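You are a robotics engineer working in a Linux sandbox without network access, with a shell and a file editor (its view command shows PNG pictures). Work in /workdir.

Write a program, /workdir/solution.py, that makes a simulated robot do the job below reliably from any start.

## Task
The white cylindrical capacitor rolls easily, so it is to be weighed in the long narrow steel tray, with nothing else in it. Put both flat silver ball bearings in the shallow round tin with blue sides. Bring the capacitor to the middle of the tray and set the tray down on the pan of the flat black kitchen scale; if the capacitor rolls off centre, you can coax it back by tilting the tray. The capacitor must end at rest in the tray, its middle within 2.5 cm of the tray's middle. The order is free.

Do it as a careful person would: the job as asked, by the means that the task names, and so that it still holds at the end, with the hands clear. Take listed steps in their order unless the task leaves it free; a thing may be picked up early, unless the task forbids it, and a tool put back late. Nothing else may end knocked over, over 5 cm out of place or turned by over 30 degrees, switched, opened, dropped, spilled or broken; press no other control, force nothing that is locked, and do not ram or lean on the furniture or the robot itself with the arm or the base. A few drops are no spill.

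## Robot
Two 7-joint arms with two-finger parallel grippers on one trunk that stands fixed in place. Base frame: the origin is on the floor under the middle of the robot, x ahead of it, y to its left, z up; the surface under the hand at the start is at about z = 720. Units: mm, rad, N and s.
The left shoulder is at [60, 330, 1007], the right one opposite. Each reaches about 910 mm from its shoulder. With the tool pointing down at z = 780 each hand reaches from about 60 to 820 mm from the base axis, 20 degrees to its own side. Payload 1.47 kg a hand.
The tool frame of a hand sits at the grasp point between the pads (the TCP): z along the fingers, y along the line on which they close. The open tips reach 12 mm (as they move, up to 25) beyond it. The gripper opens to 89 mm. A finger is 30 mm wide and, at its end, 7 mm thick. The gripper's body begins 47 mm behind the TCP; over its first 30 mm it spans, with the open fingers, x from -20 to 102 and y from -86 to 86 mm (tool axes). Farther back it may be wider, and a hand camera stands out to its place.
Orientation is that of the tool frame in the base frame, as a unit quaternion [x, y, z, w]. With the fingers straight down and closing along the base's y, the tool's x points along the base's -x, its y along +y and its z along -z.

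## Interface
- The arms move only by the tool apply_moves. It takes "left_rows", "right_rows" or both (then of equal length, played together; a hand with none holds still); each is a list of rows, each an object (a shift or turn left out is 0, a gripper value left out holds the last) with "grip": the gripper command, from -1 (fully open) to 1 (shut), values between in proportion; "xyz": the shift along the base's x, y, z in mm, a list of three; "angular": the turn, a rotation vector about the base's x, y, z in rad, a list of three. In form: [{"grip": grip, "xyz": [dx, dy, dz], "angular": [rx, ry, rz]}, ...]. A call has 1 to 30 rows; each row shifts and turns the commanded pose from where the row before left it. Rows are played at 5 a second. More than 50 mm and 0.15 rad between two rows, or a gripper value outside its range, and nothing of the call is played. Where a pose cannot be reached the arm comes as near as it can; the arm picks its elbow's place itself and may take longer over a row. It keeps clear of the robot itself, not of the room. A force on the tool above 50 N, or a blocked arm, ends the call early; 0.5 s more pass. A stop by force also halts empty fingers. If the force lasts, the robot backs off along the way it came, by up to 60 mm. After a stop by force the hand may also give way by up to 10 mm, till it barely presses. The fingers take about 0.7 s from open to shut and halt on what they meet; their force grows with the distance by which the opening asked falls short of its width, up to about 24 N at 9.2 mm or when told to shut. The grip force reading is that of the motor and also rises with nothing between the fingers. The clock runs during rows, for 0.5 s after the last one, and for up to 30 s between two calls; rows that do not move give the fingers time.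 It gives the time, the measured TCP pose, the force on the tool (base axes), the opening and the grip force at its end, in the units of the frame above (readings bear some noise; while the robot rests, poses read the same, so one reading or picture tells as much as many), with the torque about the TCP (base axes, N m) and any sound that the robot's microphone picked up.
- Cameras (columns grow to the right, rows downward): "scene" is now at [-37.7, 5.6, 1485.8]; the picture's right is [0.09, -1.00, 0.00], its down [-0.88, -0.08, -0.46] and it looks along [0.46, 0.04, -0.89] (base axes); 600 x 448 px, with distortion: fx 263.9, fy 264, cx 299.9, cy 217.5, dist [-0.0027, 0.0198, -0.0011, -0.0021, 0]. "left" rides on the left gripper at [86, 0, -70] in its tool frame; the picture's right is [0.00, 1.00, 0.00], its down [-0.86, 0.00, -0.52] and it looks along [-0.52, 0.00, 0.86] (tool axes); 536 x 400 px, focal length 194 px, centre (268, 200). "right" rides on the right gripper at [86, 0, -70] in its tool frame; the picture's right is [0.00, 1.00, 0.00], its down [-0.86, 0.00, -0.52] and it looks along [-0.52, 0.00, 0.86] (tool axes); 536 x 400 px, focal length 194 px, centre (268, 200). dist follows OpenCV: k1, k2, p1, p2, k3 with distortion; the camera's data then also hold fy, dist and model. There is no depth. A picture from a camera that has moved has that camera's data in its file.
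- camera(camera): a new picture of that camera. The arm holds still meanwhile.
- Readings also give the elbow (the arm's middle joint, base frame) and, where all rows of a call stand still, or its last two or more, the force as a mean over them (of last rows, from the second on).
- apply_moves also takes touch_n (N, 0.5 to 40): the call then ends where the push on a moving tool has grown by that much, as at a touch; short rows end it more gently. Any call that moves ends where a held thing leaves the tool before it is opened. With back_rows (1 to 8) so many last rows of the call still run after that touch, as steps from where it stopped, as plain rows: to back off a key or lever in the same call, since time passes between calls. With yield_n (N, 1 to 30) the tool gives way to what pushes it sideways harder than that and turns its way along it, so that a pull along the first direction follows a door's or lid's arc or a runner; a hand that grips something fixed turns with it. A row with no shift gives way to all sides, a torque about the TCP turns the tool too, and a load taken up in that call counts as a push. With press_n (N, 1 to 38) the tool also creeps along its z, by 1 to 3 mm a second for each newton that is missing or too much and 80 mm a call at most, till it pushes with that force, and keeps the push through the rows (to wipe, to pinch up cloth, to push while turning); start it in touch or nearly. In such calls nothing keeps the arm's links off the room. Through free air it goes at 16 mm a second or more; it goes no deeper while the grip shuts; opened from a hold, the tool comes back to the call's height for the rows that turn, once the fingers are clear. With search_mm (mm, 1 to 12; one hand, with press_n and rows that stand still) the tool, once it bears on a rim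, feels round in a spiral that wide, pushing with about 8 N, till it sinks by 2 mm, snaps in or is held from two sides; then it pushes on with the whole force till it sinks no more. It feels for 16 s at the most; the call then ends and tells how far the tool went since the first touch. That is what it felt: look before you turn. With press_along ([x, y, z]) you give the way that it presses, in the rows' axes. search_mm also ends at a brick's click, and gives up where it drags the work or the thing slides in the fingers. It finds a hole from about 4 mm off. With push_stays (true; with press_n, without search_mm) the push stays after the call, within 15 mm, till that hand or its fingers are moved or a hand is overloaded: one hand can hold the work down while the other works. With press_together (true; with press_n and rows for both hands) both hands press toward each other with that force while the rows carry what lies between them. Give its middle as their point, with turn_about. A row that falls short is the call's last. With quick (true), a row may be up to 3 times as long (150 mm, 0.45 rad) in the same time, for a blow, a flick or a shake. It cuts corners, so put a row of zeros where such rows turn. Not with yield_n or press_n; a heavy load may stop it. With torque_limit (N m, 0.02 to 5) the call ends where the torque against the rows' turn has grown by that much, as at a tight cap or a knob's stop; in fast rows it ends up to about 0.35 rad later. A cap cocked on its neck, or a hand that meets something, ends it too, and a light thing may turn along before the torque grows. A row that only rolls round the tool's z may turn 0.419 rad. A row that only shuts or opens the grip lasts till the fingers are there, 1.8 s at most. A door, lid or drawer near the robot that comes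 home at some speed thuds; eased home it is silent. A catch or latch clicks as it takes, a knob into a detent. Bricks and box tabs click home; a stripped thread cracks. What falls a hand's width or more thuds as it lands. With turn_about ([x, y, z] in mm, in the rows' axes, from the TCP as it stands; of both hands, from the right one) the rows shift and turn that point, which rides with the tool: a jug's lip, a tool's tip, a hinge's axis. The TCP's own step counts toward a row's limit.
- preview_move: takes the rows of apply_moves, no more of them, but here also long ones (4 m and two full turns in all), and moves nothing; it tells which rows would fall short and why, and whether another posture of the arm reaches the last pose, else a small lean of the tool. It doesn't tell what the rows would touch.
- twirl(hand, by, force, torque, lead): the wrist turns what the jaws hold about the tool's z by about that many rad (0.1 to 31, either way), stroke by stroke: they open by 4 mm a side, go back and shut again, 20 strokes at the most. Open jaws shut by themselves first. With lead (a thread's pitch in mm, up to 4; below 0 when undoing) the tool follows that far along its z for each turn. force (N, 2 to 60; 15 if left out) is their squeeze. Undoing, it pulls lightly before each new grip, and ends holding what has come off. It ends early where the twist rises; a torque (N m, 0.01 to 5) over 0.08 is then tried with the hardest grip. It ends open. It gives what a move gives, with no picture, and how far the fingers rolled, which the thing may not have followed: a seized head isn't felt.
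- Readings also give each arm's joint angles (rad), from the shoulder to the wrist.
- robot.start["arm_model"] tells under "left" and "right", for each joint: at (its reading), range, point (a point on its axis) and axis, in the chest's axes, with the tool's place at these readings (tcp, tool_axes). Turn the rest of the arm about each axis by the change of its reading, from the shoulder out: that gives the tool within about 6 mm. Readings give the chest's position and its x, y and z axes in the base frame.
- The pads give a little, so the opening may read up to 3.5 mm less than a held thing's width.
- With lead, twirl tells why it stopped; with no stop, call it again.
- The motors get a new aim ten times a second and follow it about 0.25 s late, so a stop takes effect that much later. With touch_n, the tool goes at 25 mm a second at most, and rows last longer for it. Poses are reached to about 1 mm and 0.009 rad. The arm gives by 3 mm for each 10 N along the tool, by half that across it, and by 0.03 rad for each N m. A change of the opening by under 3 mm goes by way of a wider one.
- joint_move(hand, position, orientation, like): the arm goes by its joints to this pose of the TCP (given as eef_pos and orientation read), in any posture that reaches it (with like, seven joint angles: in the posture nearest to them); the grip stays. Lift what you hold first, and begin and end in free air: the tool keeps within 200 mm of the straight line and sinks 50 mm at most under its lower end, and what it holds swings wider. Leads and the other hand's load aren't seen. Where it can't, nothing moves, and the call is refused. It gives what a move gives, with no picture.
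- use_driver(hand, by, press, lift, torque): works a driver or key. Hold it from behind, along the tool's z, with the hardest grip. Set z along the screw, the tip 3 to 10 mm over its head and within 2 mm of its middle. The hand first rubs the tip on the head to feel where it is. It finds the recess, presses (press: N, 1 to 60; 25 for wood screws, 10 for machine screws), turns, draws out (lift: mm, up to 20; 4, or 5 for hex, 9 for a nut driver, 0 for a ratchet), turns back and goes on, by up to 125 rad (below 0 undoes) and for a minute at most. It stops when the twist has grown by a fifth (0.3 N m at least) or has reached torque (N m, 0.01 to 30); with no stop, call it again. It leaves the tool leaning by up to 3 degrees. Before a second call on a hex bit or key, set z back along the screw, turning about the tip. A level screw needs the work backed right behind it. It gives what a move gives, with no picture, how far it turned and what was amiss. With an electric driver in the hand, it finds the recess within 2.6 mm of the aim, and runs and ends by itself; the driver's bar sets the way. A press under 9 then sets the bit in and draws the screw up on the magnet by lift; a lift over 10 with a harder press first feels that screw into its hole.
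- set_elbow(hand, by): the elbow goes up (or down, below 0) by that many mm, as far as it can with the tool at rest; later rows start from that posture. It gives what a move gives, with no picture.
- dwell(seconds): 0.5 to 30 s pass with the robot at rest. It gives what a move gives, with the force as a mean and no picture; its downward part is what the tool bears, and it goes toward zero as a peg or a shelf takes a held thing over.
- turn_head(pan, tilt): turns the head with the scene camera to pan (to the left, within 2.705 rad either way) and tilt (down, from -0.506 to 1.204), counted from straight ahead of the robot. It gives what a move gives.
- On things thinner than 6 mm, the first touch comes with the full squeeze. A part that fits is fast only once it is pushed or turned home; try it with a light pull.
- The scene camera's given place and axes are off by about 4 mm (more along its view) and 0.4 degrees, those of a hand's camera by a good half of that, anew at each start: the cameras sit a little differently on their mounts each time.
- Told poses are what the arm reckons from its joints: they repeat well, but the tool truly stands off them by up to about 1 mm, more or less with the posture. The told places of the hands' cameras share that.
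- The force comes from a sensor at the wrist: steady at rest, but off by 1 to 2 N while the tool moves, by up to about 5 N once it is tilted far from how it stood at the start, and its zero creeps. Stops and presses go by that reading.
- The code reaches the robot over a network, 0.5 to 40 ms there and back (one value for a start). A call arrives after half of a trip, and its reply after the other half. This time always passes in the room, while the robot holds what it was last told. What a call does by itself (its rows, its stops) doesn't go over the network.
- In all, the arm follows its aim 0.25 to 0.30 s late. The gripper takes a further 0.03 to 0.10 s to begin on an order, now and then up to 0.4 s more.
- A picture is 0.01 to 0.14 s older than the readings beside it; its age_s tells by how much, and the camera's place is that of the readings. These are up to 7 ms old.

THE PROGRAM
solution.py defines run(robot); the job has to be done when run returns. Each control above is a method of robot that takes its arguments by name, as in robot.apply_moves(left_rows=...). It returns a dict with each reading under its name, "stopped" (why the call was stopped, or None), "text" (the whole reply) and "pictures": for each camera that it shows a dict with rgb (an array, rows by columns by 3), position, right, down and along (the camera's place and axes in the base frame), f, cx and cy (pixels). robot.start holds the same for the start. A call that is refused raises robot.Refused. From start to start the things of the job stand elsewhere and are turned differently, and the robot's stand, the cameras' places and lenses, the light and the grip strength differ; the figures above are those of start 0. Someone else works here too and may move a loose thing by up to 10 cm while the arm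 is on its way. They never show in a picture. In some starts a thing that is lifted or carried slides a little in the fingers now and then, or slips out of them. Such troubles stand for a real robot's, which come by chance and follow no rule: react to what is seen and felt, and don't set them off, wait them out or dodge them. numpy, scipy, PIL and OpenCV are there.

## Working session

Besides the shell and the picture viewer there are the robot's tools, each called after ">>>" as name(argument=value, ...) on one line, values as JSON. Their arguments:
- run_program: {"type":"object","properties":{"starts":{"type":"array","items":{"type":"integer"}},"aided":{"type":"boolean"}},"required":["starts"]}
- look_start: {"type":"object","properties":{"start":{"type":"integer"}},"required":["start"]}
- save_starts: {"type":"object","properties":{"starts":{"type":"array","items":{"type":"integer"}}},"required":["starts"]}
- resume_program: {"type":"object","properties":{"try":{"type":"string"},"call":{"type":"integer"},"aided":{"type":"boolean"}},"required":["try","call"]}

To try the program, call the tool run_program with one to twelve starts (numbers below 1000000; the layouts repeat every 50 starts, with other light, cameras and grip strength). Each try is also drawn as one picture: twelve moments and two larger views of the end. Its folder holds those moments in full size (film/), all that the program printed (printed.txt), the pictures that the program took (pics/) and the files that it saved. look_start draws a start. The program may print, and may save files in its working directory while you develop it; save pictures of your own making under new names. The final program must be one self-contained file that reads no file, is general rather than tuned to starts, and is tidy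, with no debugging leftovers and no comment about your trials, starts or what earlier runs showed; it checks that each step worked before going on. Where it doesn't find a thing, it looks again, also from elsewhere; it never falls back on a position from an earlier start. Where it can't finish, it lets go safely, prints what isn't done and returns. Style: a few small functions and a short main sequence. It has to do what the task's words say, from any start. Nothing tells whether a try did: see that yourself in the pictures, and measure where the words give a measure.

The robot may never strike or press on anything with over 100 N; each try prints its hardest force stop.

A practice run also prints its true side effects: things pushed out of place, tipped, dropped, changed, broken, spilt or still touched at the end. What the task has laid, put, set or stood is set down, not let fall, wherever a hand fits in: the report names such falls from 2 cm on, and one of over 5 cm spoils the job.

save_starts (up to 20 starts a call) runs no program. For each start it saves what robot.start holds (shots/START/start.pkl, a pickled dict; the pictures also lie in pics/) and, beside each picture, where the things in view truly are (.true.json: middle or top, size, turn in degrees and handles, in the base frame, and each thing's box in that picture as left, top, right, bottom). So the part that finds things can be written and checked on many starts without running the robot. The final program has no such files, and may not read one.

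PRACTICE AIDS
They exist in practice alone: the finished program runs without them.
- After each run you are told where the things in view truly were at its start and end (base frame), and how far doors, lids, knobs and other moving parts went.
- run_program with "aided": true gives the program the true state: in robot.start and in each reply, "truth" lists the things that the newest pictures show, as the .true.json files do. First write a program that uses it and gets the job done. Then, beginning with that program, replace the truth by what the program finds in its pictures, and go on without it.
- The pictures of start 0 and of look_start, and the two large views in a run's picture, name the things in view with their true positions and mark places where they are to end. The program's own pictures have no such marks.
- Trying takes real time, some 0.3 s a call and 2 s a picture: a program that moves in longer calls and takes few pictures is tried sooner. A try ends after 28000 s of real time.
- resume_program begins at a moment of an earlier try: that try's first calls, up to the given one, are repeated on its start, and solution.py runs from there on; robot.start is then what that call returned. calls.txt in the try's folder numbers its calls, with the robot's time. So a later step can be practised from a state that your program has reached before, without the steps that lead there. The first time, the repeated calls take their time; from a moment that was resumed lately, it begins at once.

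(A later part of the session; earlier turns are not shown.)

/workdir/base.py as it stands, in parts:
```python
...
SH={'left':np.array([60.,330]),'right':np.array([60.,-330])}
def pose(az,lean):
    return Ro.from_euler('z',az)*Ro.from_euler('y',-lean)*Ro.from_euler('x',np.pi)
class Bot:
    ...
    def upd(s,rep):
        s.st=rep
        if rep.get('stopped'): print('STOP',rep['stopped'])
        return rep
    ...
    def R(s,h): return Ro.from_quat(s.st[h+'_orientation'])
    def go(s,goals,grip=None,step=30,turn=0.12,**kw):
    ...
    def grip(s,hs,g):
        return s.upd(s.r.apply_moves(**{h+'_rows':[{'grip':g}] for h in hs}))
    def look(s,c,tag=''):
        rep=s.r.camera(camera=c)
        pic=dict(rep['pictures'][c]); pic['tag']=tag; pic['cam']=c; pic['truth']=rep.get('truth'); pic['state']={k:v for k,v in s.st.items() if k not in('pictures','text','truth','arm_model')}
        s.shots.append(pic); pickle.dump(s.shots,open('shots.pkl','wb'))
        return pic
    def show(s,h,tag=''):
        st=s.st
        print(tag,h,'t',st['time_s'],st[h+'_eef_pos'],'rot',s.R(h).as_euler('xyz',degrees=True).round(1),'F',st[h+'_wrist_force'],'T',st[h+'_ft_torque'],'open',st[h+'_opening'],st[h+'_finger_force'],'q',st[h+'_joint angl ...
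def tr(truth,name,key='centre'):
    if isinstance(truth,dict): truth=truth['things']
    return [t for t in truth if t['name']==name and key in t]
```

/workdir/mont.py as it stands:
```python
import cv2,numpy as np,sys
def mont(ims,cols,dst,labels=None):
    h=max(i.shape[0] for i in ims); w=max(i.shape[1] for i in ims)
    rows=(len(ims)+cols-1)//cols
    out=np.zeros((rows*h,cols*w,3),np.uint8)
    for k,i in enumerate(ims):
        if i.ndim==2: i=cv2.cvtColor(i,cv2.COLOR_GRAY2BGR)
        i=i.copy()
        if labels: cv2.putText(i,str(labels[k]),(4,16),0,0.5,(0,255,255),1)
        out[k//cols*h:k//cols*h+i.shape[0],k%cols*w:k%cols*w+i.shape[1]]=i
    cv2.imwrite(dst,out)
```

```bash
cd /workdir; ls runs/003_start0 runs/003_start0/pics | head -40; cut -c1-330 runs/003_start0/printed.txt | head -50; python3 -c "
import pickle,cv2
from mont import *
S=pickle.load(open('runs/003_start0/shots.pkl','rb'))
mont([s['rgb'][:,:,::-1] for s in S],3,'v/a.png',[s['tag'] for s in S])
"
```

```text
runs/003_start0:
calls.txt
film
film.png
pics
printed.txt
shots.pkl
solution.py

runs/003_start0/pics:
000_left.json
000_left.png
000_right.json
000_right.png
000_scene.json
000_scene.png
004_scene.json
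004_scene.png
006_scene.json
006_scene.png
008_left.json
008_left.png
010_left.json
010_left.png
013_left.json
013_left.png
015_left.json
015_left.png
017_left.json
017_left.png
020_left.json
020_left.png
022_left.json
022_left.png
060_right.json
060_right.png
063_right.json
063_right.png
<class 'list'>
time_s: 3.4
left_eef_pos: [479.4, 329.1, 1000.1]
left_orientation: [0.708, -0.706, 0.0, 0.0]
left_wrist_force: [0.2, -0.1, 0.1]
left_ft_torque: [0.01, 0.02, 0.0]
left_opening: 88.8
left_finger_force: 0.0
left_joint angles: [1.269, -0.468, -1.087, 2.126, -0.431, 1.276, -1.204]
left_elbow: [72.1, 448.9, 1278.9]
right_eef_pos: [479.4, -330.6, 999.1]
right_orientation: [0.706, 0.708, 0.002, -0.001]
right_wrist_force: [0.4, -0.1, -0.1]
right_ft_torque: [0.01, 0.07, 0.0]
right_opening: 88.8
right_finger_force: 0.1
right_joint angles: [-1.979, 0.4, 2.119, 2.136, -0.356, 1.239, -1.278]
right_elbow: [66.1, -429.0, 1287.9]
left joints allow a turn about the tool's z of: [2.269, -4.538]
right joints allow a turn about the tool's z of: [4.538, -2.269]
chest position: [-0.0, 0.0, 1006.8]
chest axes: [[1.0, 0.0, 0.0], [0.0, 1.0, -0.0001], [0.0, 0.0001, 1.0]]
head pan, tilt: [0.087, 1.087]
dict_keys(['stopped', 'text', 'time_s', 'left_eef_pos', 'left_orientation', 'left_wrist_force', 'left_ft_torque', 'left_opening', 'left_finger_force', 'left_joint angles', 'left_elbow', 'right_eef_pos', 'right_orientation', 'right_wrist_force', 'right_ft_torque', 'right_opening', 'right_finger_force', 'right_joint angles', 'righ
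 left t 6.8 [450.2, 380.2, 1000.3] rot [-1.8e+02 -2.0e-01 -1.0e-01] F [0.2, -0.2, 0.3] T [0.03, 0.03, -0.01] open 88.8 0.1 q [0.813, -0.428, -0.815, 2.222, -0.326, 1.236, 0.154] elb [27.1, 420.9, 1288.0]
 right t 6.8 [450.1, -379.8, 1001.0] rot [-1.799e+02  2.000e-01 -1.000e-01] F [0.5, -0.1, -0.2] T [0.0, 0.07, 0.0] open 88.8 0.1 q [-2.409, 0.391, 2.388, 2.217, -0.278, 1.232, 0.115] elb [28.1, -407.9, 1292.9]
[650, 135, 950] left t 10.7 [651.2, 134.4, 950.1] rot [179.8 -25.  -19.5] F [0.2, 0.0, 0.0] T [-0.03, 0.03, 0.0] open 88.8 0.1 q [0.986, 0.339, -0.723, 1.913, 0.424, 0.565, -0.312] elb [163.0, 236.9, 1269.9]
[700, 135, 880] left t 12.1 [699.3, 135.6, 879.6] rot [180.  -24.9 -20.2] F [0.2, -0.2, 0.0] T [0.0, 0.01, 0.02] open 88.8 0.0 q [0.778, 0.579, -0.55, 1.756, 0.616, 0.506, -0.471] elb [219.9, 211.2, 1228.3]
[720, 135, 820] left t 13.5 [720.6, 135.0, 820.4] rot [ 1.799e+02 -2.010e+01  1.000e-01] F [0.0, -0.1, 0.0] T [0.0, -0.01, 0.02] open 88.8 0.0 q [0.829, 0.827, -0.649, 1.573, 0.597, 0.59, -0.023] elb [248.1, 171.1, 1175.0]
[730, 85, 790] left t 14.8 [729.5, 85.0, 789.5] rot [-179.8  -19.9  -20.3] F [-0.2, -0.4, -0.2] T [0.03, -0.05, 0.02] open 88.8 0.2 q [0.721, 0.902, -0.483, 1.443, 0.625, 0.583, -0.363] elb [269.9, 178.0, 1151.9]
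[720, 220, 790] left t 16.4 [720.3, 219.4, 790.6] rot [ 1.796e+02 -2.010e+01  1.000e-01] F [0.2, 0.0, 0.0] T [-0.03, 0.01, 0.0] open 88.8 0.0 q [0.695, 0.81, -0.597, 1.676, 0.7, 0.497, -0.251] elb [265.0, 197.9, 1177.8]
[470, 164, 850] left t 18.9 [469.2, 163.4, 849.2] rot [-1.799e+02 -1.980e+01 -1.000e-01] F [0.3, 0.0, -0.2] T [-0.02, 0.02, 0.01] open 88.8 0.1 q [2.18, 0.265, -1.691, 2.592, 0.321, 0.291, 0.227] elb [61.9, 241.9, 1290.9]
[450, 164, 790] left t 20.1 [450.9, 164.0, 790.2] rot [-179.7    0.     0. ] F [0.1, -0.1, -0.1] T [0.01, 0.01, 0.0] open 88.8 0.1 q [1.422, 0.328, -0.995, 2.391, 0.471, 0.623, 0.059] elb [122.0, 215.9, 1275.0]
STOP stopped in row 17 (left hand): the force on the tool changed by as much as was asked; the commanded pose now lies on the row's line, as far along as the tool got
touch g=-1 left t 27.3 [440.6, 279.9, 732.4] rot [ 1.8e+02 -1.0e-01  0.0e+00] F [-0.1, -0.1, 0.4] T [-0.01, -0.02, 0.01] open 88.8 0.2 q [1.035, 0.391, -0.801, 2.519, 0.702, 0.438, -0.382] elb [166.9, 224.0, 1264.0]
STOP stopped in row 11 (left hand): the force on the tool changed by as much as was asked; the commanded pose now lies on the row's line, as far along as the tool got
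touch g=-0.5 left t 32.6 [440.5, 280.8, 739.5] rot [ 1.8e+02 -1.0e-01  0.0e+00] F [0.2, -0.1, 0.8] T [0.0, 0.03, 0.01] open 66.8 0.1 q [1.052, 0.361, -0.829, 2.527, 0.651, 0.445, -0.346] elb [161.2, 231.0, 1269.0]
STOP stopped in row 8 (left hand): the force on the tool changed by as much as was asked; the commanded pose now lies on the row's line, as far along as the tool got
touch g=0 left t 37.4 [439.9, 279.9, 743.7] rot [ 1.799e+02  1.000e-01 -0.000e+00] F [0.1, 0.1, 1.0] T [0.03, 0.02, 0.0] open 44.8 0.2 q [1.063, 0.342, -0.845, 2.532, 0.616, 0.454, -0.319] elb [158.0, 234.0, 1270.9]
STOP stopped in row 7 (left hand): the force on the tool changed by as much as was asked; the commanded pose now lies on the row's line, as far along as the tool got
touch g=0.3 left t 41.8 [440.0, 280.4, 744.9] rot [1.8e+02 1.0e-01 0.0e+00] F [0.0, 0.2, 0.1] T [-0.03, 0.0, 0.0] open 30.8 0.0 q [1.059, 0.335, -0.845, 2.532, 0.597, 0.452, -0.305] elb [158.2, 236.0, 1271.9]
STOP stopped in row 7 (left hand): the force on the tool changed by as much as was asked; the commanded pose now lies on the row's line, as far along as the tool got
touch g=0.6 left t 46.1 [440.0, 279.6, 745.3] rot [1.8e+02 0.0e+00 1.0e-01] F [0.5, 0.2, 0.3] T [-0.01, 0.07, 0.0] open 18.0 0.0 q [1.054, 0.33, -0.84, 2.536, 0.588, 0.449, -0.297] elb [157.0, 238.0, 1273.1]
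STOP stopped in row 7 (left hand): the force on the tool changed by as much as was asked; the commanded pose now lies on the row's line, as far along as the tool got
touch g=0.9 left t 50.6 [440.0, 279.9, 745.0] rot [1.8e+02 0.0e+00 1.0e-01] F [0.0, 0.1, 0.3] T [-0.01, 0.0, 0.0] open 4.0 0.0 q [1.044, 0.328, -0.829, 2.536, 0.585, 0.445, -0.295] elb [157.9, 239.0, 1273.0]
STOP stopped in row 8 (left hand): the force on the tool changed by as much as was asked; the commanded pose now lies on the row's line, as far along as the tool got
touch g=1 left t 55.5 [439.8, 280.3, 744.3] rot [180.    0.   -0.5] F [0.1, -0.1, -0.1] T [0.02, 0.01, 0.0] open 0.0 19.5 q [1.031, 0.326, -0.819, 2.538, 0.579, 0.442, -0.3] elb [157.9, 240.1, 1273.1]
[650, -170, 950] right t 60.4 [650.6, -170.9, 950.1] rot [-179.9  -20.     9.9] F [0.4, 0.3, -0.8] T [-0.04, -0.01, -0.03] open 88.8 0.1 q [-2.234, -0.333, 2.443, 1.874, 0.286, 0.674, -0.093] elb [169.0, -245.0, 1270.9]
[690, -170, 860] right t 61.8 [689.4, -170.0, 860.4] rot [180.  -10.1   0. ] F [0.4, 0.2, -0.3] T [-0.06, 0.03, -0.01] open 88.8 0.1 q [-2.403, -0.686, 2.531, 1.567, 0.436, 0.853, 0.005] elb [242.0, -205.0, 1207.0]
```

View /workdir/v/a.png

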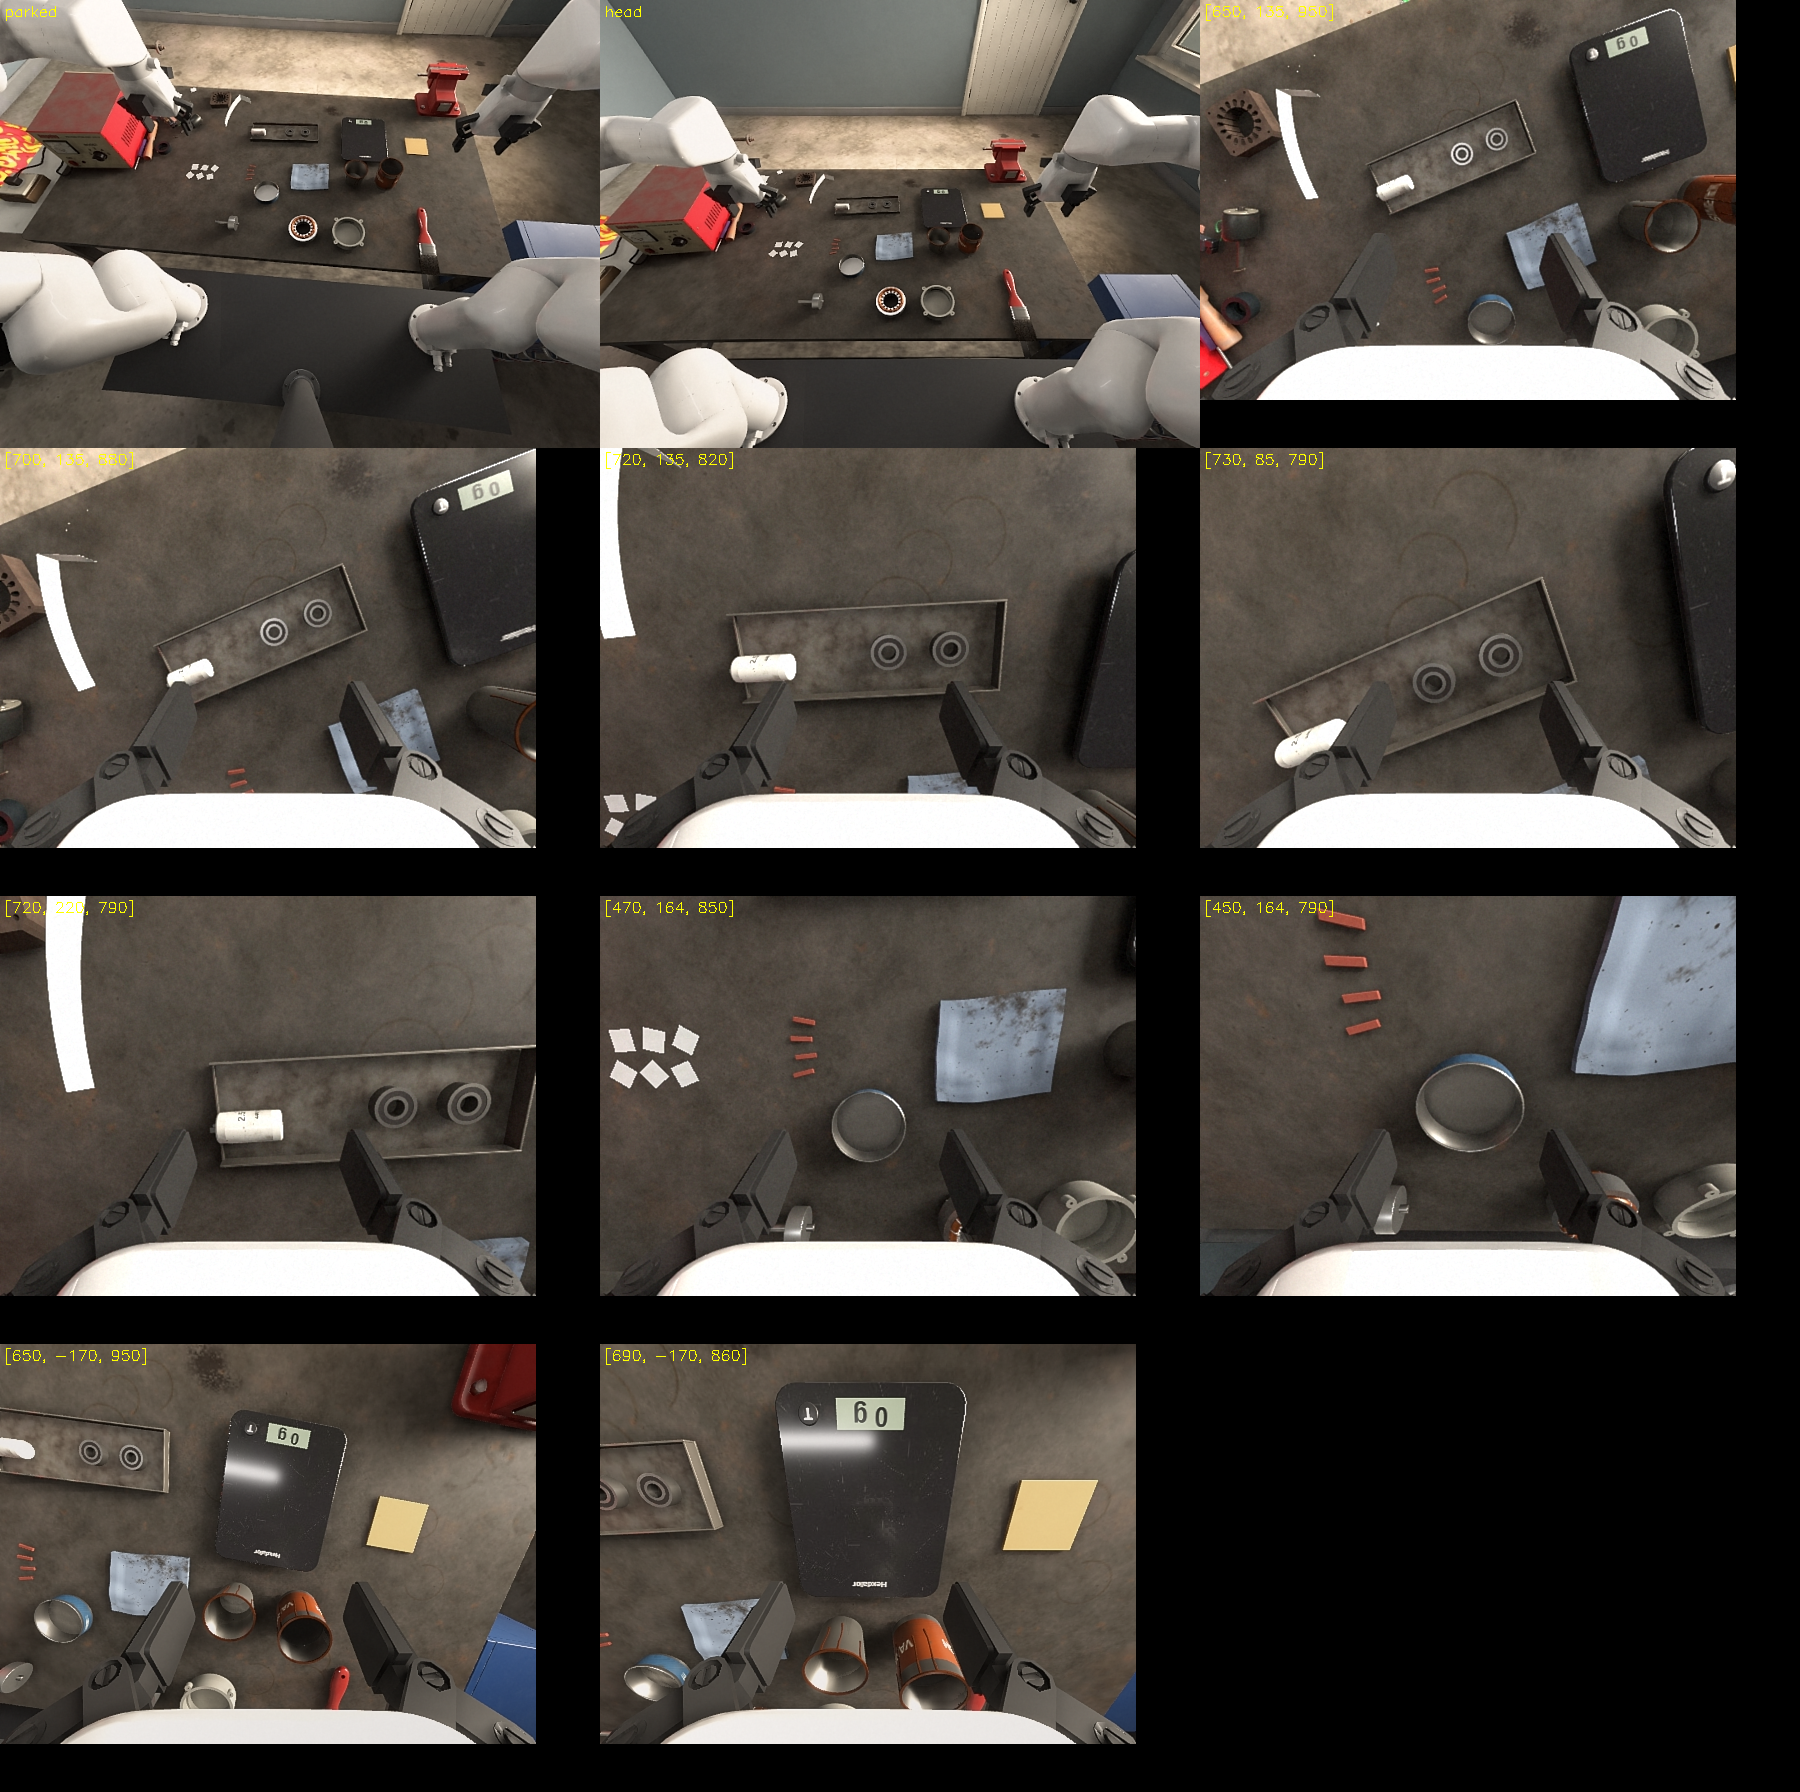

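```bash
cd /workdir; python3 -c "
import pickle,cv2
from mont import *
S=pickle.load(open('runs/003_start0/shots.pkl','rb'))
z=lambda i,x0,y0,x1,y1,k: cv2.resize(S[i]['rgb'][y0:y1,x0:x1,::-1],None,fx=k,fy=k,interpolation=cv2.INTER_CUBIC)
mont([z(6,190,130,536,290,4),z(4,100,130,430,280,4),z(10,0,70,160,220,4)],1,'v/a.png')
"
```

```text
(no output)
```

View /workdir/v/a.png

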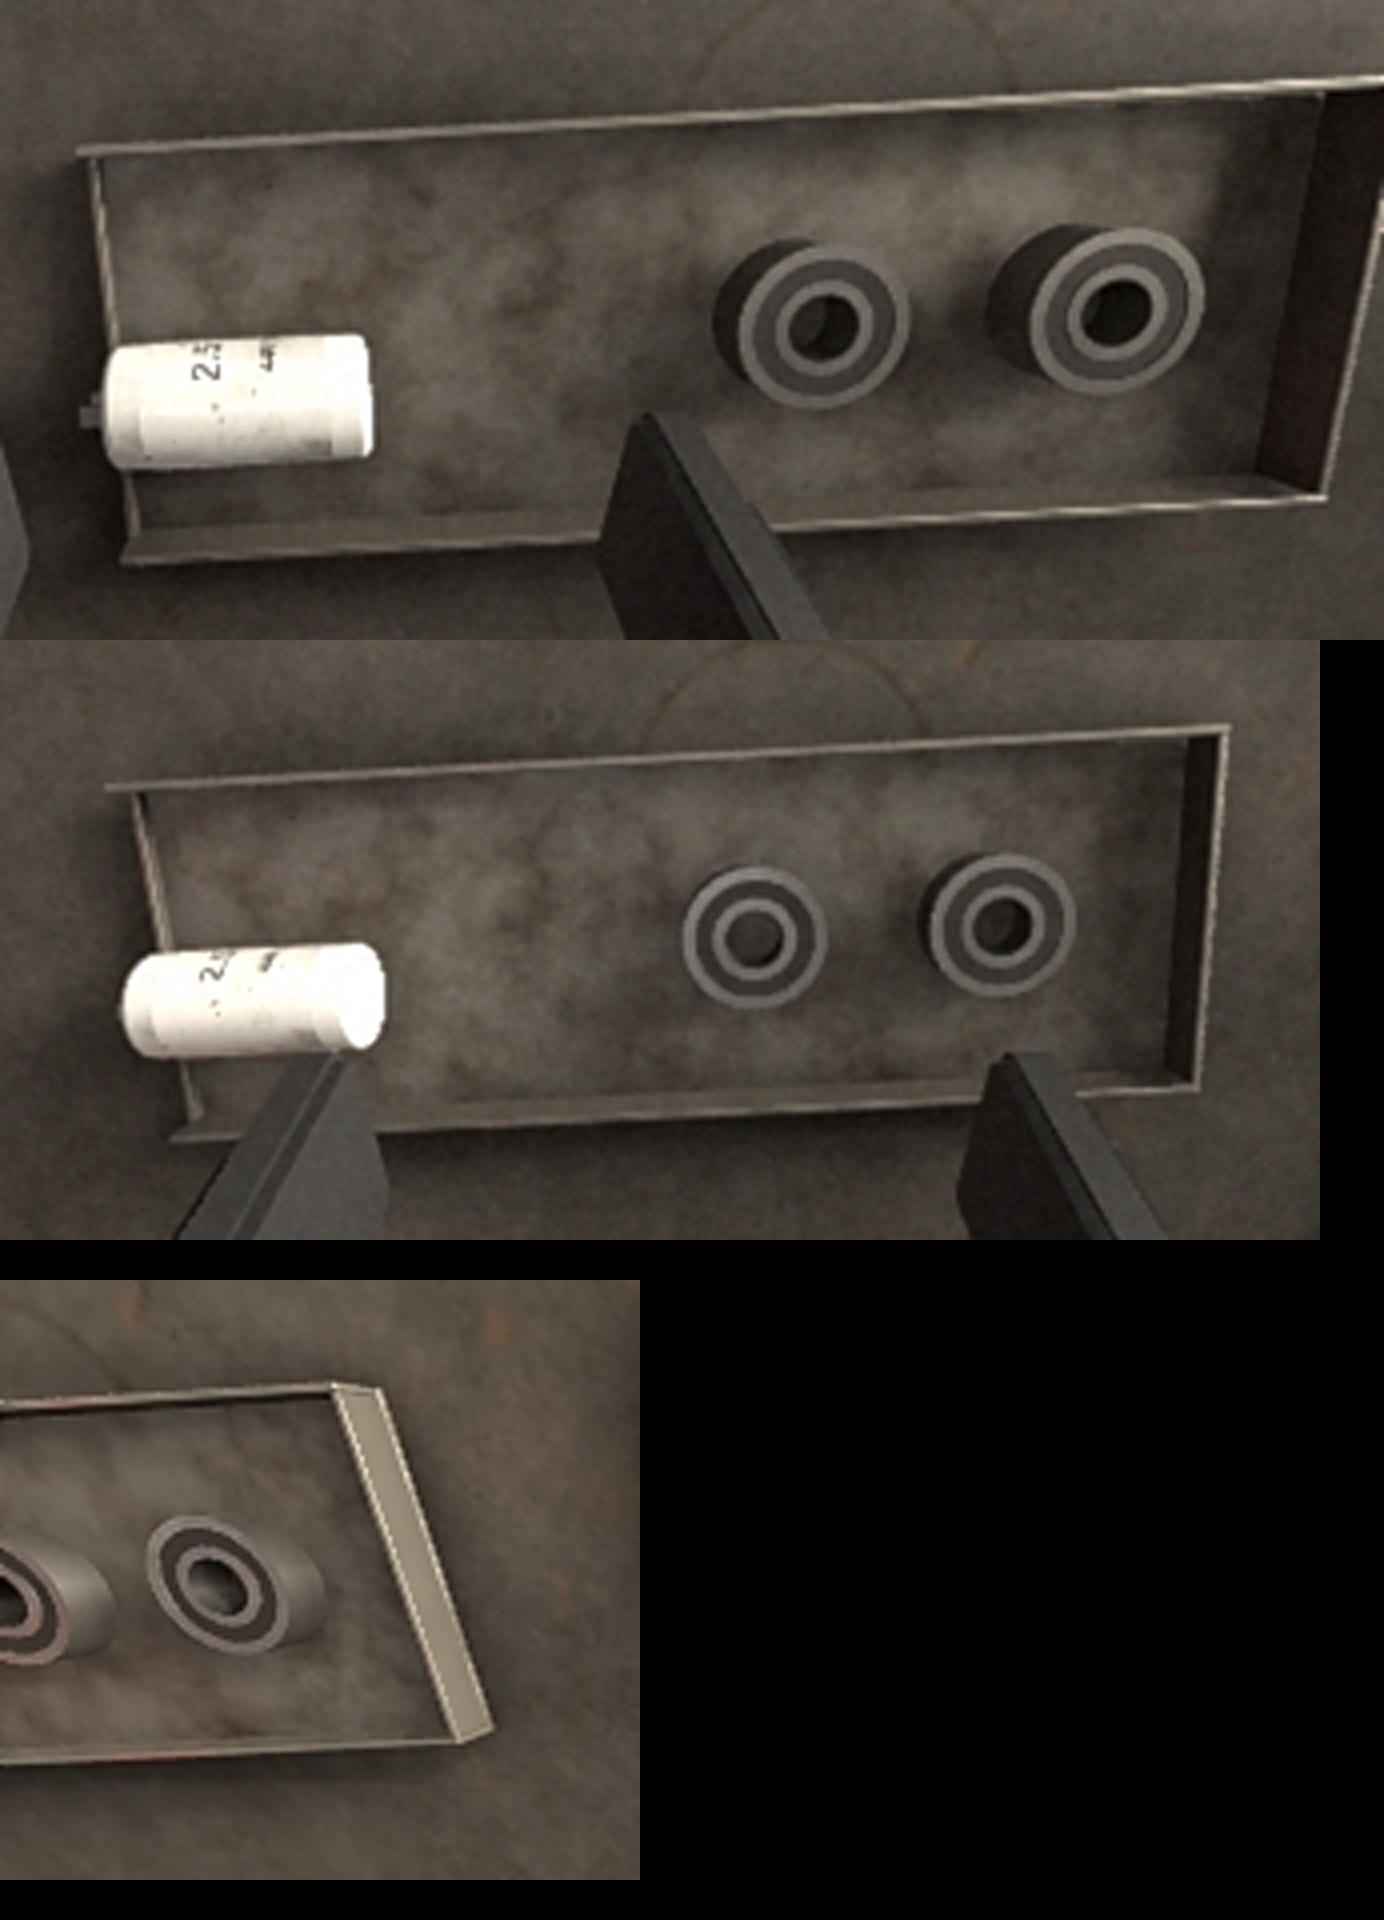

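```bash
cd /workdir; cat >> base.py <<'E'
rad=np.radians
def tipd(o): return np.interp(o,[0,18,31,45,67,89],[24.8,25.3,24.9,23.7,19.5,12.4])
def gcmd(o): return float(np.clip(1-2*o/88.8,-1,1))
def dirv(a): return np.array([np.cos(a),np.sin(a),0.])
def corner_tcp(pt,az,lean,o,c):
    """TCP that puts the fingers' low corner c mm before pt"""
    return np.array(pt,float)-c*dirv(az)-pose(az,lean).apply([-15,0,tipd(o)])
def need_lean(h,p):
    d=np.linalg.norm(np.array(p[:2])-SH[h])
    return rad(np.interp(d+8,[707,748,783,813,835],[0,10,20,30,40]))
def azim(h,p):
    d=np.array(p[:2])-SH[h]; return np.arctan2(d[1],d[0])
def ptruth(pic,names=('ball bearing','new fan capacitor','steel iron tray','shallow liner tin')):
    for t in pic['truth']:
        if t['name'] in names and 'centre' in t: print('    ',t['name'],t['centre'],'yaw',t['yaw'],'tilt',t['tilt'],t['foot_top_z'])
UP=np.array([0,0,1.])
E
cat > e2.py <<'E'
def run(robot):
    b=Bot(robot); h='left'
    b.go({'left':([480,330,1000],pose(rad(-90),0)),'right':([480,-330,1000],pose(rad(90),0))})
    b.go({'left':([450,380,1000],pose(rad(0),0)),'right':([450,-380,1000],pose(rad(0),0))})
    T=b.look('scene','parked')['truth']
    tin=np.array(tr(T,'shallow liner tin')[0]['centre']); tray=tr(T,'steel iron tray')[0]; cap=tr(T,'new fan capacitor')[0]
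    # low corner with a lean
    b.go({h:([600,300,800],pose(0,0))},grip=gcmd(35))
    for L in (0,10,20,30):
        p=corner_tcp([620,300,720],0,rad(L),35,0)
        b.go({h:(p+15*UP,pose(0,rad(L)))}); b.go({h:(p+5*UP,pose(0,rad(L)))})
        b.go({h:(p-6*UP,None)},step=0.7,touch_n=3); print('lean',L,'corner z',(b.p(h)+b.R(h).apply([-15,0,tipd(35)])).round(1))
        b.go({h:(p+25*UP,None)})
    for k,t in enumerate(tr(T,'ball bearing')):
        p=np.array(t['centre']); p[2]=723; az=azim(h,p); L=max(need_lean(h,p),rad(10))
        q=corner_tcp(p,az,L,35,7)
        b.go({h:(q+70*UP,pose(az,L))},grip=gcmd(50)); b.look(h,'over bearing')
        b.go({h:(q+10*UP,pose(az,L))}); b.go({h:(q,pose(az,L))},step=3,touch_n=5); b.show(h,'down')
        b.grip([h],1); b.show(h,'shut')
        b.go({h:(q+70*UP,None)},step=15); b.show(h,'lifted'); ptruth(b.look(h,'held'))
        a=azim(h,tin)+rad(90 if k==0 else -90); R=pose(a,0)
        held=pose(az,L).inv().apply(p+4.5*UP-q)
        low=5.5*np.cos(L)+17.5*np.sin(L)
        def at(off,z): return np.array([*(tin-off*dirv(a))[:2],z+low])-R.apply(held)
        b.go({h:(at(10,790),R)}); b.look(h,'over tin')
        b.go({h:(at(10 if k==0 else 17.5,750),R)})
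        b.go({h:(at(10 if k==0 else 17.5,723),R)},step=4,touch_n=4); b.show(h,'in tin')
        if k==0: b.go({h:(at(20.5,723),R)},step=3); b.show(h,'aside')
        ptruth(b.look(h,'in tin'))
        b.grip([h],gcmd(40)); b.go({h:(b.p(h)+70*UP,None)},step=10); ptruth(b.look(h,'released'))
    # capacitor
    p=np.array(cap['centre']); p[2]=724; az=rad(cap['yaw']-180); L=0
    p=p+8*dirv(az)
    q=corner_tcp(p,az,0,25,15); R=pose(az,0)
    b.go({h:(q+70*UP,R)},grip=gcmd(42)); b.look(h,'over cap')
    b.go({h:(q+30*UP,R)}); b.go({h:(q,R)},step=4,touch_n=5); b.show(h,'down'); b.grip([h],1); b.show(h,'shut')
    b.go({h:(q+15*UP,None)},step=5); ptruth(b.look(h,'cap held'))
    d=np.array(tray['centre'])-np.array(cap['centre']); d[2]=0
    b.go({h:(q+d+15*UP,R)},step=15); b.go({h:(q+d-2*UP,R)},step=2,touch_n=2); b.show(h,'cap down')
    b.grip([h],gcmd(30)); ptruth(b.look(h,'cap let go')); b.grip([h],gcmd(40)); b.go({h:(b.p(h)+70*UP,None)},step=8); ptruth(b.look(h,'cap rel'))
    b.upd(robot.dwell(seconds=5)); ptruth(b.look(h,'cap rel 5s')); b.show(h,'empty')
    # tray
    p=np.array(tray['centre'])+44*dirv(rad(tray['yaw']+90)); p[2]=722.7
    q=corner_tcp(p,az,0,4,15)
    b.go({h:(q+40*UP,R)},grip=gcmd(14)); b.go({h:(q,R)},step=3,touch_n=5); b.show(h,'tray down'); b.grip([h],1); b.show(h,'shut')
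    for dz in (5,10,20,40):
        b.go({h:(q+dz*UP,R)},step=2); b.show(h,f'lift {dz}'); ptruth(b.look(h,f'lift {dz}'))
    b.upd(robot.dwell(seconds=5)); b.show(h,'dwell'); ptruth(b.look('right','right')); ptruth(b.look('scene','scene'))
    b.go({h:(q,R)},step=2,touch_n=5); b.grip([h],gcmd(12)); b.go({h:(q+70*UP,R)},step=8); ptruth(b.look(h,'end'))
E
cat base.py e2.py > solution.py
cat > sh.py <<'E'
import pickle,sys,glob,cv2
from mont import *
d=sorted(glob.glob('runs/*'))[-1] if len(sys.argv)<2 or sys.argv[1]=='-' else sys.argv[1]
S=pickle.load(open(d+'/shots.pkl','rb'))
if len(sys.argv)>2: S=eval('S['+sys.argv[2]+']') if ':' in sys.argv[2] else [S[int(i)] for i in sys.argv[2].split(',')]
mont([s['rgb'][:350,:536,::-1] for s in S],3,'v/a.png',[s['tag'] for s in S])
E
```

```text
(no output)
```

>>> run_program(starts=[0], aided=true)

```text
start 0: the program ran to its end; ended at 115 s after 85 calls; force stops 0; side effects: none; picture: runs/004_start0/film.png
truly, at the start (base frame, mm): ball bearing middle [736.0, 115.0, 727.0], turned 93.0 degrees; shallow liner tin middle [449.0, 164.0, 731.0], turned 82.0 degrees; ball bearing middle [739.0, 55.0, 727.0], turned 93.0 degrees; new fan capacitor middle [721.0, 236.0, 734.0], turned 93.0 degrees; steel iron tray top [735.0, 135.0, 722.0], turned 93.0 degrees; steel iron tray middle [735.0, 135.0, 727.0], turned 93.0 degrees; kitchen scale pan top [702.0, -170.0, 738.0], turned 90.0 degrees; open varnish tin middle [535.0, -240.0, 763.0], turned 90.0 degrees; steel varnish cup middle [535.0, -130.0, 751.0], turned 90.0 degrees; insulation film square middle [545.0, 370.0, 720.0], its own corners [[550.0, 354.0, 720.0], [561.0, 374.0, 720.0], [540.0, 386.0, 720.0], [529.0, 366.0, 720.0]],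 100% lying open; insulation film square middle [507.0, 378.0, 720.0], its own corners [[522.0, 372.0, 720.0], [514.0, 393.0, 720.0], [492.0, 385.0, 720.0], [500.0, 363.0, 720.0]], 100% lying open; fibre slot wedge middle [546.0, 239.0, 721.0], turned 88.0 degrees; fibre slot wedge middle [527.0, 235.0, 721.0], turned 96.0 degrees; fibre slot wedge middle [508.0, 239.0, 721.0], turned 104.0 degrees; fibre slot wedge middle [565.0, 235.0, 721.0], turned 80.0 degrees; insulation film square middle [545.0, 406.0, 720.0], its own corners [[554.0, 392.0, 720.0], [559.0, 415.0, 720.0], [536.0, 420.0, 720.0], [531.0, 398.0, 720.0]], 100% lying open
truly, at the end (base frame, mm): ball bearing middle [441.0, 145.0, 729.0], turned 176.0 degrees; shallow liner tin middle [448.0, 161.0, 731.0], turned 81.0 degrees; ball bearing middle [456.0, 179.0, 738.0], turned -2.0 degrees; new fan capacitor middle [766.0, 135.0, 734.0], turned 93.0 degrees; steel iron tray top [736.0, 135.0, 722.0], turned 93.0 degrees; steel iron tray middle [736.0, 135.0, 727.0], turned 93.0 degrees; kitchen scale pan top [702.0, -170.0, 738.0], turned 90.0 degrees; fibre slot wedge middle [565.0, 235.0, 721.0], turned 80.0 degrees; fibre slot wedge middle [546.0, 239.0, 721.0], turned 88.0 degrees; wiping rag middle [534.0, 23.0, 723.0], its own corners [[595.0, -40.0, 723.0], [584.0, 88.0, 723.0], [476.0, 85.0, 724.0], [487.0, -43.0, 723.0]], 100% lying open; fibre slot wedge middle [527.0, 235.0, 721.0], turned 96.0 degrees; fibre slot wedge middle [508.0, 239.0, 721.0], turned 104.0 degrees; insulation film strip middle [852.0, 355.0, 732.0], its own corners [[899.0, 299.0, 720.0], [752.0, 372.0, 720.0], [752.0, 372.0, 744.0], [899.0, 299.0, 744.0]], 15% lying open; insulation film square middle [545.0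, 370.0, 720.0], its own corners [[550.0, 354.0, 720.0], [561.0, 374.0, 720.0], [540.0, 386.0, 720.0], [529.0, 366.0, 720.0]], 100% lying open; open varnish tin middle [535.0, -240.0, 763.0], turned 90.0 degrees; paint brush middle [320.0, -350.0, 728.0], turned -180.0 degrees
truly, parts that move: kitchen scale tare button slides from 0 (shut) to 2 (open) mm: -0 at the start, -0 to -0 on the way, -0 at the end
5.0] yaw 93.0 tilt 4 [724.0, 746.0]
lift 20 left t 98.9 [691.2, 131.9, 767.4] rot [-179.8   -0.2  -87.2] F [0.0, -0.1, -4.5] T [0.02, 0.21, 0.0] open 2.4 21.0 q [0.552, 0.93, -0.37, 1.292, 0.358, 0.981, -1.403] elb [294.8, 208.1, 1143.2]
     ball bearing [441.0, 145.0, 729.0] yaw 176.0 tilt 0 [724.0, 735.0]
     shallow liner tin [448.0, 161.0, 731.0] yaw 81.0 tilt 0 [720.0, 742.0]
     ball bearing [456.0, 179.0, 738.0] yaw -2.0 tilt 32 [721.0, 755.0]
     new fan capacitor [766.0, 136.0, 748.0] yaw 93.0 tilt 139 [731.0, 766.0]
     steel iron tray [735.0, 135.0, 744.0] yaw 93.0 tilt 4 [733.0, 754.0]
lift 40 left t 101.7 [691.4, 134.1, 787.2] rot [179.8  -0.2 -86.7] F [0.2, 0.1, -4.7] T [-0.01, 0.23, 0.0] open 2.4 21.4 q [0.548, 0.901, -0.374, 1.281, 0.347, 1.025, -1.391] elb [292.0, 211.1, 1151.1]
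     ball bearing [441.0, 145.0, 729.0] yaw 176.0 tilt 0 [724.0, 735.0]
     shallow liner tin [448.0, 161.0, 731.0] yaw 81.0 tilt 0 [720.0, 742.0]
     ball bearing [456.0, 179.0, 738.0] yaw -2.0 tilt 32 [721.0, 755.0]
     new fan capacitor [766.0, 138.0, 768.0] yaw 93.0 tilt 140 [750.0, 785.0]
     steel iron tray [735.0, 137.0, 763.0] yaw 93.0 tilt 5 [752.0, 774.0]
dwell left t 107.2 [691.3, 134.1, 786.8] rot [179.8  -0.2 -86.7] F [0.2, 0.1, -4.7] T [-0.02, 0.22, 0.0] open 2.4 20.9 q [0.548, 0.901, -0.374, 1.281, 0.347, 1.025, -1.391] elb [292.0, 211.1, 1151.1]
     ball bearing [441.0, 145.0, 729.0] yaw 176.0 tilt 0 [724.0, 735.0]
     shallow liner tin [448.0, 161.0, 731.0] yaw 81.0 tilt 0 [720.0, 742.0]
     ball bearing [456.0, 179.0, 738.0] yaw -2.0 tilt 32 [721.0, 755.0]
     new fan capacitor [766.0, 138.0, 767.0] yaw 93.0 tilt 140 [749.0, 785.0]
     steel iron tray [735.0, 137.0, 763.0] yaw 93.0 tilt 5 [752.0, 774.0]
     ball bearing [441.0, 145.0, 729.0] yaw 176.0 tilt 0 [724.0, 735.0]
     shallow liner tin [448.0, 161.0, 731.0] yaw 81.0 tilt 0 [720.0, 742.0]
     ball bearing [456.0, 179.0, 738.0] yaw -2.0 tilt 32 [721.0, 755.0]
     new fan capacitor [766.0, 138.0, 767.0] yaw 93.0 tilt 140 [749.0, 785.0]
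     steel iron tray [735.0, 137.0, 763.0] yaw 93.0 tilt 5 [752.0, 774.0]
     ball bearing [441.0, 145.0, 729.0] yaw 176.0 tilt 0 [724.0, 735.0]
     shallow liner tin [448.0, 161.0, 731.0] yaw 81.0 tilt 0 [720.0, 742.0]
     ball bearing [456.0, 179.0, 738.0] yaw -2.0 tilt 32 [721.0, 755.0]
     new fan capacitor [766.0, 135.0, 734.0] yaw 93.0 tilt 135 [716.0, 752.0]
     steel iron tray [736.0, 135.0, 727.0] yaw 93.0 tilt 0 [720.0, 734.0]
```

```bash
cd /workdir; sed 's/ q \[.*//' runs/004_start0/printed.txt | awk '!(/^     /&&s[$0]++)' | cut -c1-200; python3 sh.py - 1,2,3,4,5,8,9,10,11,14,16,18,19,20,21
```

```text
STOP stopped in row 8 (left hand): the force on the tool changed by as much as was asked; the commanded pose now lies on the row's line, as far along as the tool got
lean 0 corner z [619.7 300.9 720.2]
STOP stopped in row 11 (left hand): the force on the tool changed by as much as was asked; the commanded pose now lies on the row's line, as far along as the tool got
lean 10 corner z [620.2 299.9 720.1]
STOP stopped in row 11 (left hand): the force on the tool changed by as much as was asked; the commanded pose now lies on the row's line, as far along as the tool got
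lean 20 corner z [620.  300.6 720. ]
STOP stopped in row 8 (left hand): the force on the tool changed by as much as was asked; the commanded pose now lies on the row's line, as far along as the tool got
lean 30 corner z [619.5 299.8 720.2]
down left t 35.3 [739.8, 113.5, 750.6] rot [-179.9   -9.9  -17.8] F [0.0, 0.2, 0.4] T [-0.03, 0.0, -0.01] open 50.0 0.1
shut left t 36.2 [739.9, 113.5, 750.7] rot [179.8 -10.1 -17.4] F [-0.1, 0.3, 0.5] T [-0.04, 0.02, 0.0] open 34.8 23.9
lifted left t 37.8 [738.9, 113.8, 819.0] rot [179.8 -10.1 -17.4] F [0.2, 0.2, -0.8] T [-0.04, 0.02, 0.0] open 34.8 24.0
     ball bearing [735.0, 116.0, 796.0] yaw 93.0 tilt 0 [790.0, 802.0]
     shallow liner tin [449.0, 164.0, 731.0] yaw 82.0 tilt 0 [720.0, 742.0]
     ball bearing [739.0, 55.0, 727.0] yaw 93.0 tilt 0 [722.0, 733.0]
     new fan capacitor [718.0, 236.0, 734.0] yaw 93.0 tilt 15 [719.0, 749.0]
     steel iron tray [735.0, 135.0, 727.0] yaw 93.0 tilt 0 [720.0, 734.0]
in tin left t 44.0 [448.2, 161.0, 753.9] rot [180.    0.2  66.6] F [-0.3, 0.0, 2.5] T [0.03, 0.04, 0.0] open 34.8 24.1
aside left t 45.3 [443.1, 152.3, 752.6] rot [-180.    -0.2   66.9] F [0.5, 0.0, 0.2] T [0.0, 0.04, 0.0] open 34.8 24.0
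     ball bearing [440.0, 146.0, 731.0] yaw 177.0 tilt 4 [724.0, 738.0]
     shallow liner tin [448.0, 162.0, 731.0] yaw 82.0 tilt 0 [720.0, 742.0]
     ball bearing [439.0, 145.0, 729.0] yaw 175.0 tilt 0 [724.0, 735.0]
     shallow liner tin [447.0, 161.0, 731.0] yaw 80.0 tilt 0 [720.0, 742.0]
down left t 54.3 [741.8, 53.1, 749.3] rot [179.8  -9.7 -21.6] F [-0.1, 0.0, 0.0] T [0.0, 0.0, 0.0] open 49.6 0.0
shut left t 55.9 [741.9, 53.2, 749.5] rot [179.8  -9.7 -21.6] F [0.1, -0.1, 0.0] T [-0.01, 0.02, 0.01] open 34.8 23.8
lifted left t 57.4 [742.4, 54.0, 820.0] rot [179.7  -9.9 -21.6] F [-0.3, 0.1, -0.6] T [-0.03, -0.04, 0.01] open 34.8 23.9
     ball bearing [740.0, 56.0, 798.0] yaw 93.0 tilt 0 [792.0, 803.0]
STOP stopped in row 6 (left hand): the force on the tool changed by as much as was asked; the commanded pose now lies on the row's line, as far along as the tool got
in tin left t 63.7 [452.4, 173.2, 765.2] rot [-1.798e+02  1.000e-01 -1.133e+02] F [0.0, 0.1, 0.3] T [0.04, 0.05, 0.01] open 34.8 23.9
     ball bearing [440.0, 145.0, 729.0] yaw 176.0 tilt 0 [724.0, 735.0]
     shallow liner tin [448.0, 161.0, 731.0] yaw 81.0 tilt 0 [720.0, 742.0]
     ball bearing [455.0, 180.0, 744.0] yaw 1.0 tilt 15 [733.0, 755.0]
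     ball bearing [441.0, 145.0, 729.0] yaw 176.0 tilt 0 [724.0, 735.0]
     ball bearing [456.0, 179.0, 738.0] yaw -2.0 tilt 32 [721.0, 755.0]
down left t 72.4 [721.5, 228.2, 750.2] rot [180.   -0.3 -86.7] F [-0.7, -0.3, 3.5] T [0.02, 0.17, 0.0] open 42.0 0.7
shut left t 73.4 [721.2, 228.6, 748.6] rot [180.   -0.3 -86.7] F [0.7, 0.6, 1.0] T [-0.02, 0.05, 0.0] open 24.4 23.3
     new fan capacitor [721.0, 236.0, 750.0] yaw 93.0 tilt 12 [735.0, 764.0]
     steel iron tray [736.0, 135.0, 727.0] yaw 93.0 tilt 0 [720.0, 734.0]
STOP stopped in row 8 (left hand): the force on the tool changed by as much as was asked; the commanded pose now lies on the row's line, as far along as the tool got
cap down left t 79.2 [735.6, 126.5, 748.7] rot [-179.7   -0.2  -87.1] F [0.3, 0.6, 0.4] T [-0.09, 0.06, 0.0] open 24.4 23.6
     new fan capacitor [736.0, 134.0, 735.0] yaw 93.0 tilt 12 [720.0, 749.0]
empty left t 89.1 [735.8, 127.4, 818.7] rot [-179.7   -0.2  -87.1] F [0.1, 0.3, -0.2] T [-0.04, 0.01, -0.01] open 40.0 0.1
tray down left t 93.6 [691.0, 132.1, 747.3] rot [179.9  -0.2 -87.1] F [0.1, 0.3, 0.8] T [-0.03, 0.05, 0.0] open 14.0 0.0
shut left t 94.6 [691.0, 132.0, 747.5] rot [179.9  -0.2 -86.9] F [0.2, -0.1, -0.2] T [0.0, 0.01, -0.1] open 2.0 20.8
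lift 5 left t 95.8 [690.4, 133.2, 751.1] rot [179.6  -0.2 -86.7] F [0.3, 0.0, -4.6] T [0.0, 0.22, 0.0] open 2.0 20.5
     new fan capacitor [746.0, 137.0, 736.0] yaw 94.0 tilt 44 [718.0, 753.0]
     steel iron tray [734.0, 137.0, 729.0] yaw 93.0 tilt 2 [720.0, 737.0]
lift 10 left t 97.3 [690.9, 132.6, 758.5] rot [-179.5    0.3  -87.2] F [0.2, -0.1, -4.4] T [0.01, 0.22, -0.01] open 2.4 20.7
     new fan capacitor [766.0, 137.0, 740.0] yaw 93.0 tilt 140 [722.0, 758.0]
     steel iron tray [735.0, 136.0, 735.0] yaw 93.0 tilt 4 [724.0, 746.0]
lift 20 left t 98.9 [691.2, 131.9, 767.4] rot [-179.8   -0.2  -87.2] F [0.0, -0.1, -4.5] T [0.02, 0.21, 0.0] open 2.4 21.0
     new fan capacitor [766.0, 136.0, 748.0] yaw 93.0 tilt 139 [731.0, 766.0]
     steel iron tray [735.0, 135.0, 744.0] yaw 93.0 tilt 4 [733.0, 754.0]
lift 40 left t 101.7 [691.4, 134.1, 787.2] rot [179.8  -0.2 -86.7] F [0.2, 0.1, -4.7] T [-0.01, 0.23, 0.0] open 2.4 21.4
     new fan capacitor [766.0, 138.0, 768.0] yaw 93.0 tilt 140 [750.0, 785.0]
     steel iron tray [735.0, 137.0, 763.0] yaw 93.0 tilt 5 [752.0, 774.0]
dwell left t 107.2 [691.3, 134.1, 786.8] rot [179.8  -0.2 -86.7] F [0.2, 0.1, -4.7] T [-0.02, 0.22, 0.0] open 2.4 20.9
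     new fan capacitor [766.0, 138.0, 767.0] yaw 93.0 tilt 140 [749.0, 785.0]
     new fan capacitor [766.0, 135.0, 734.0] yaw 93.0 tilt 135 [716.0, 752.0]
```

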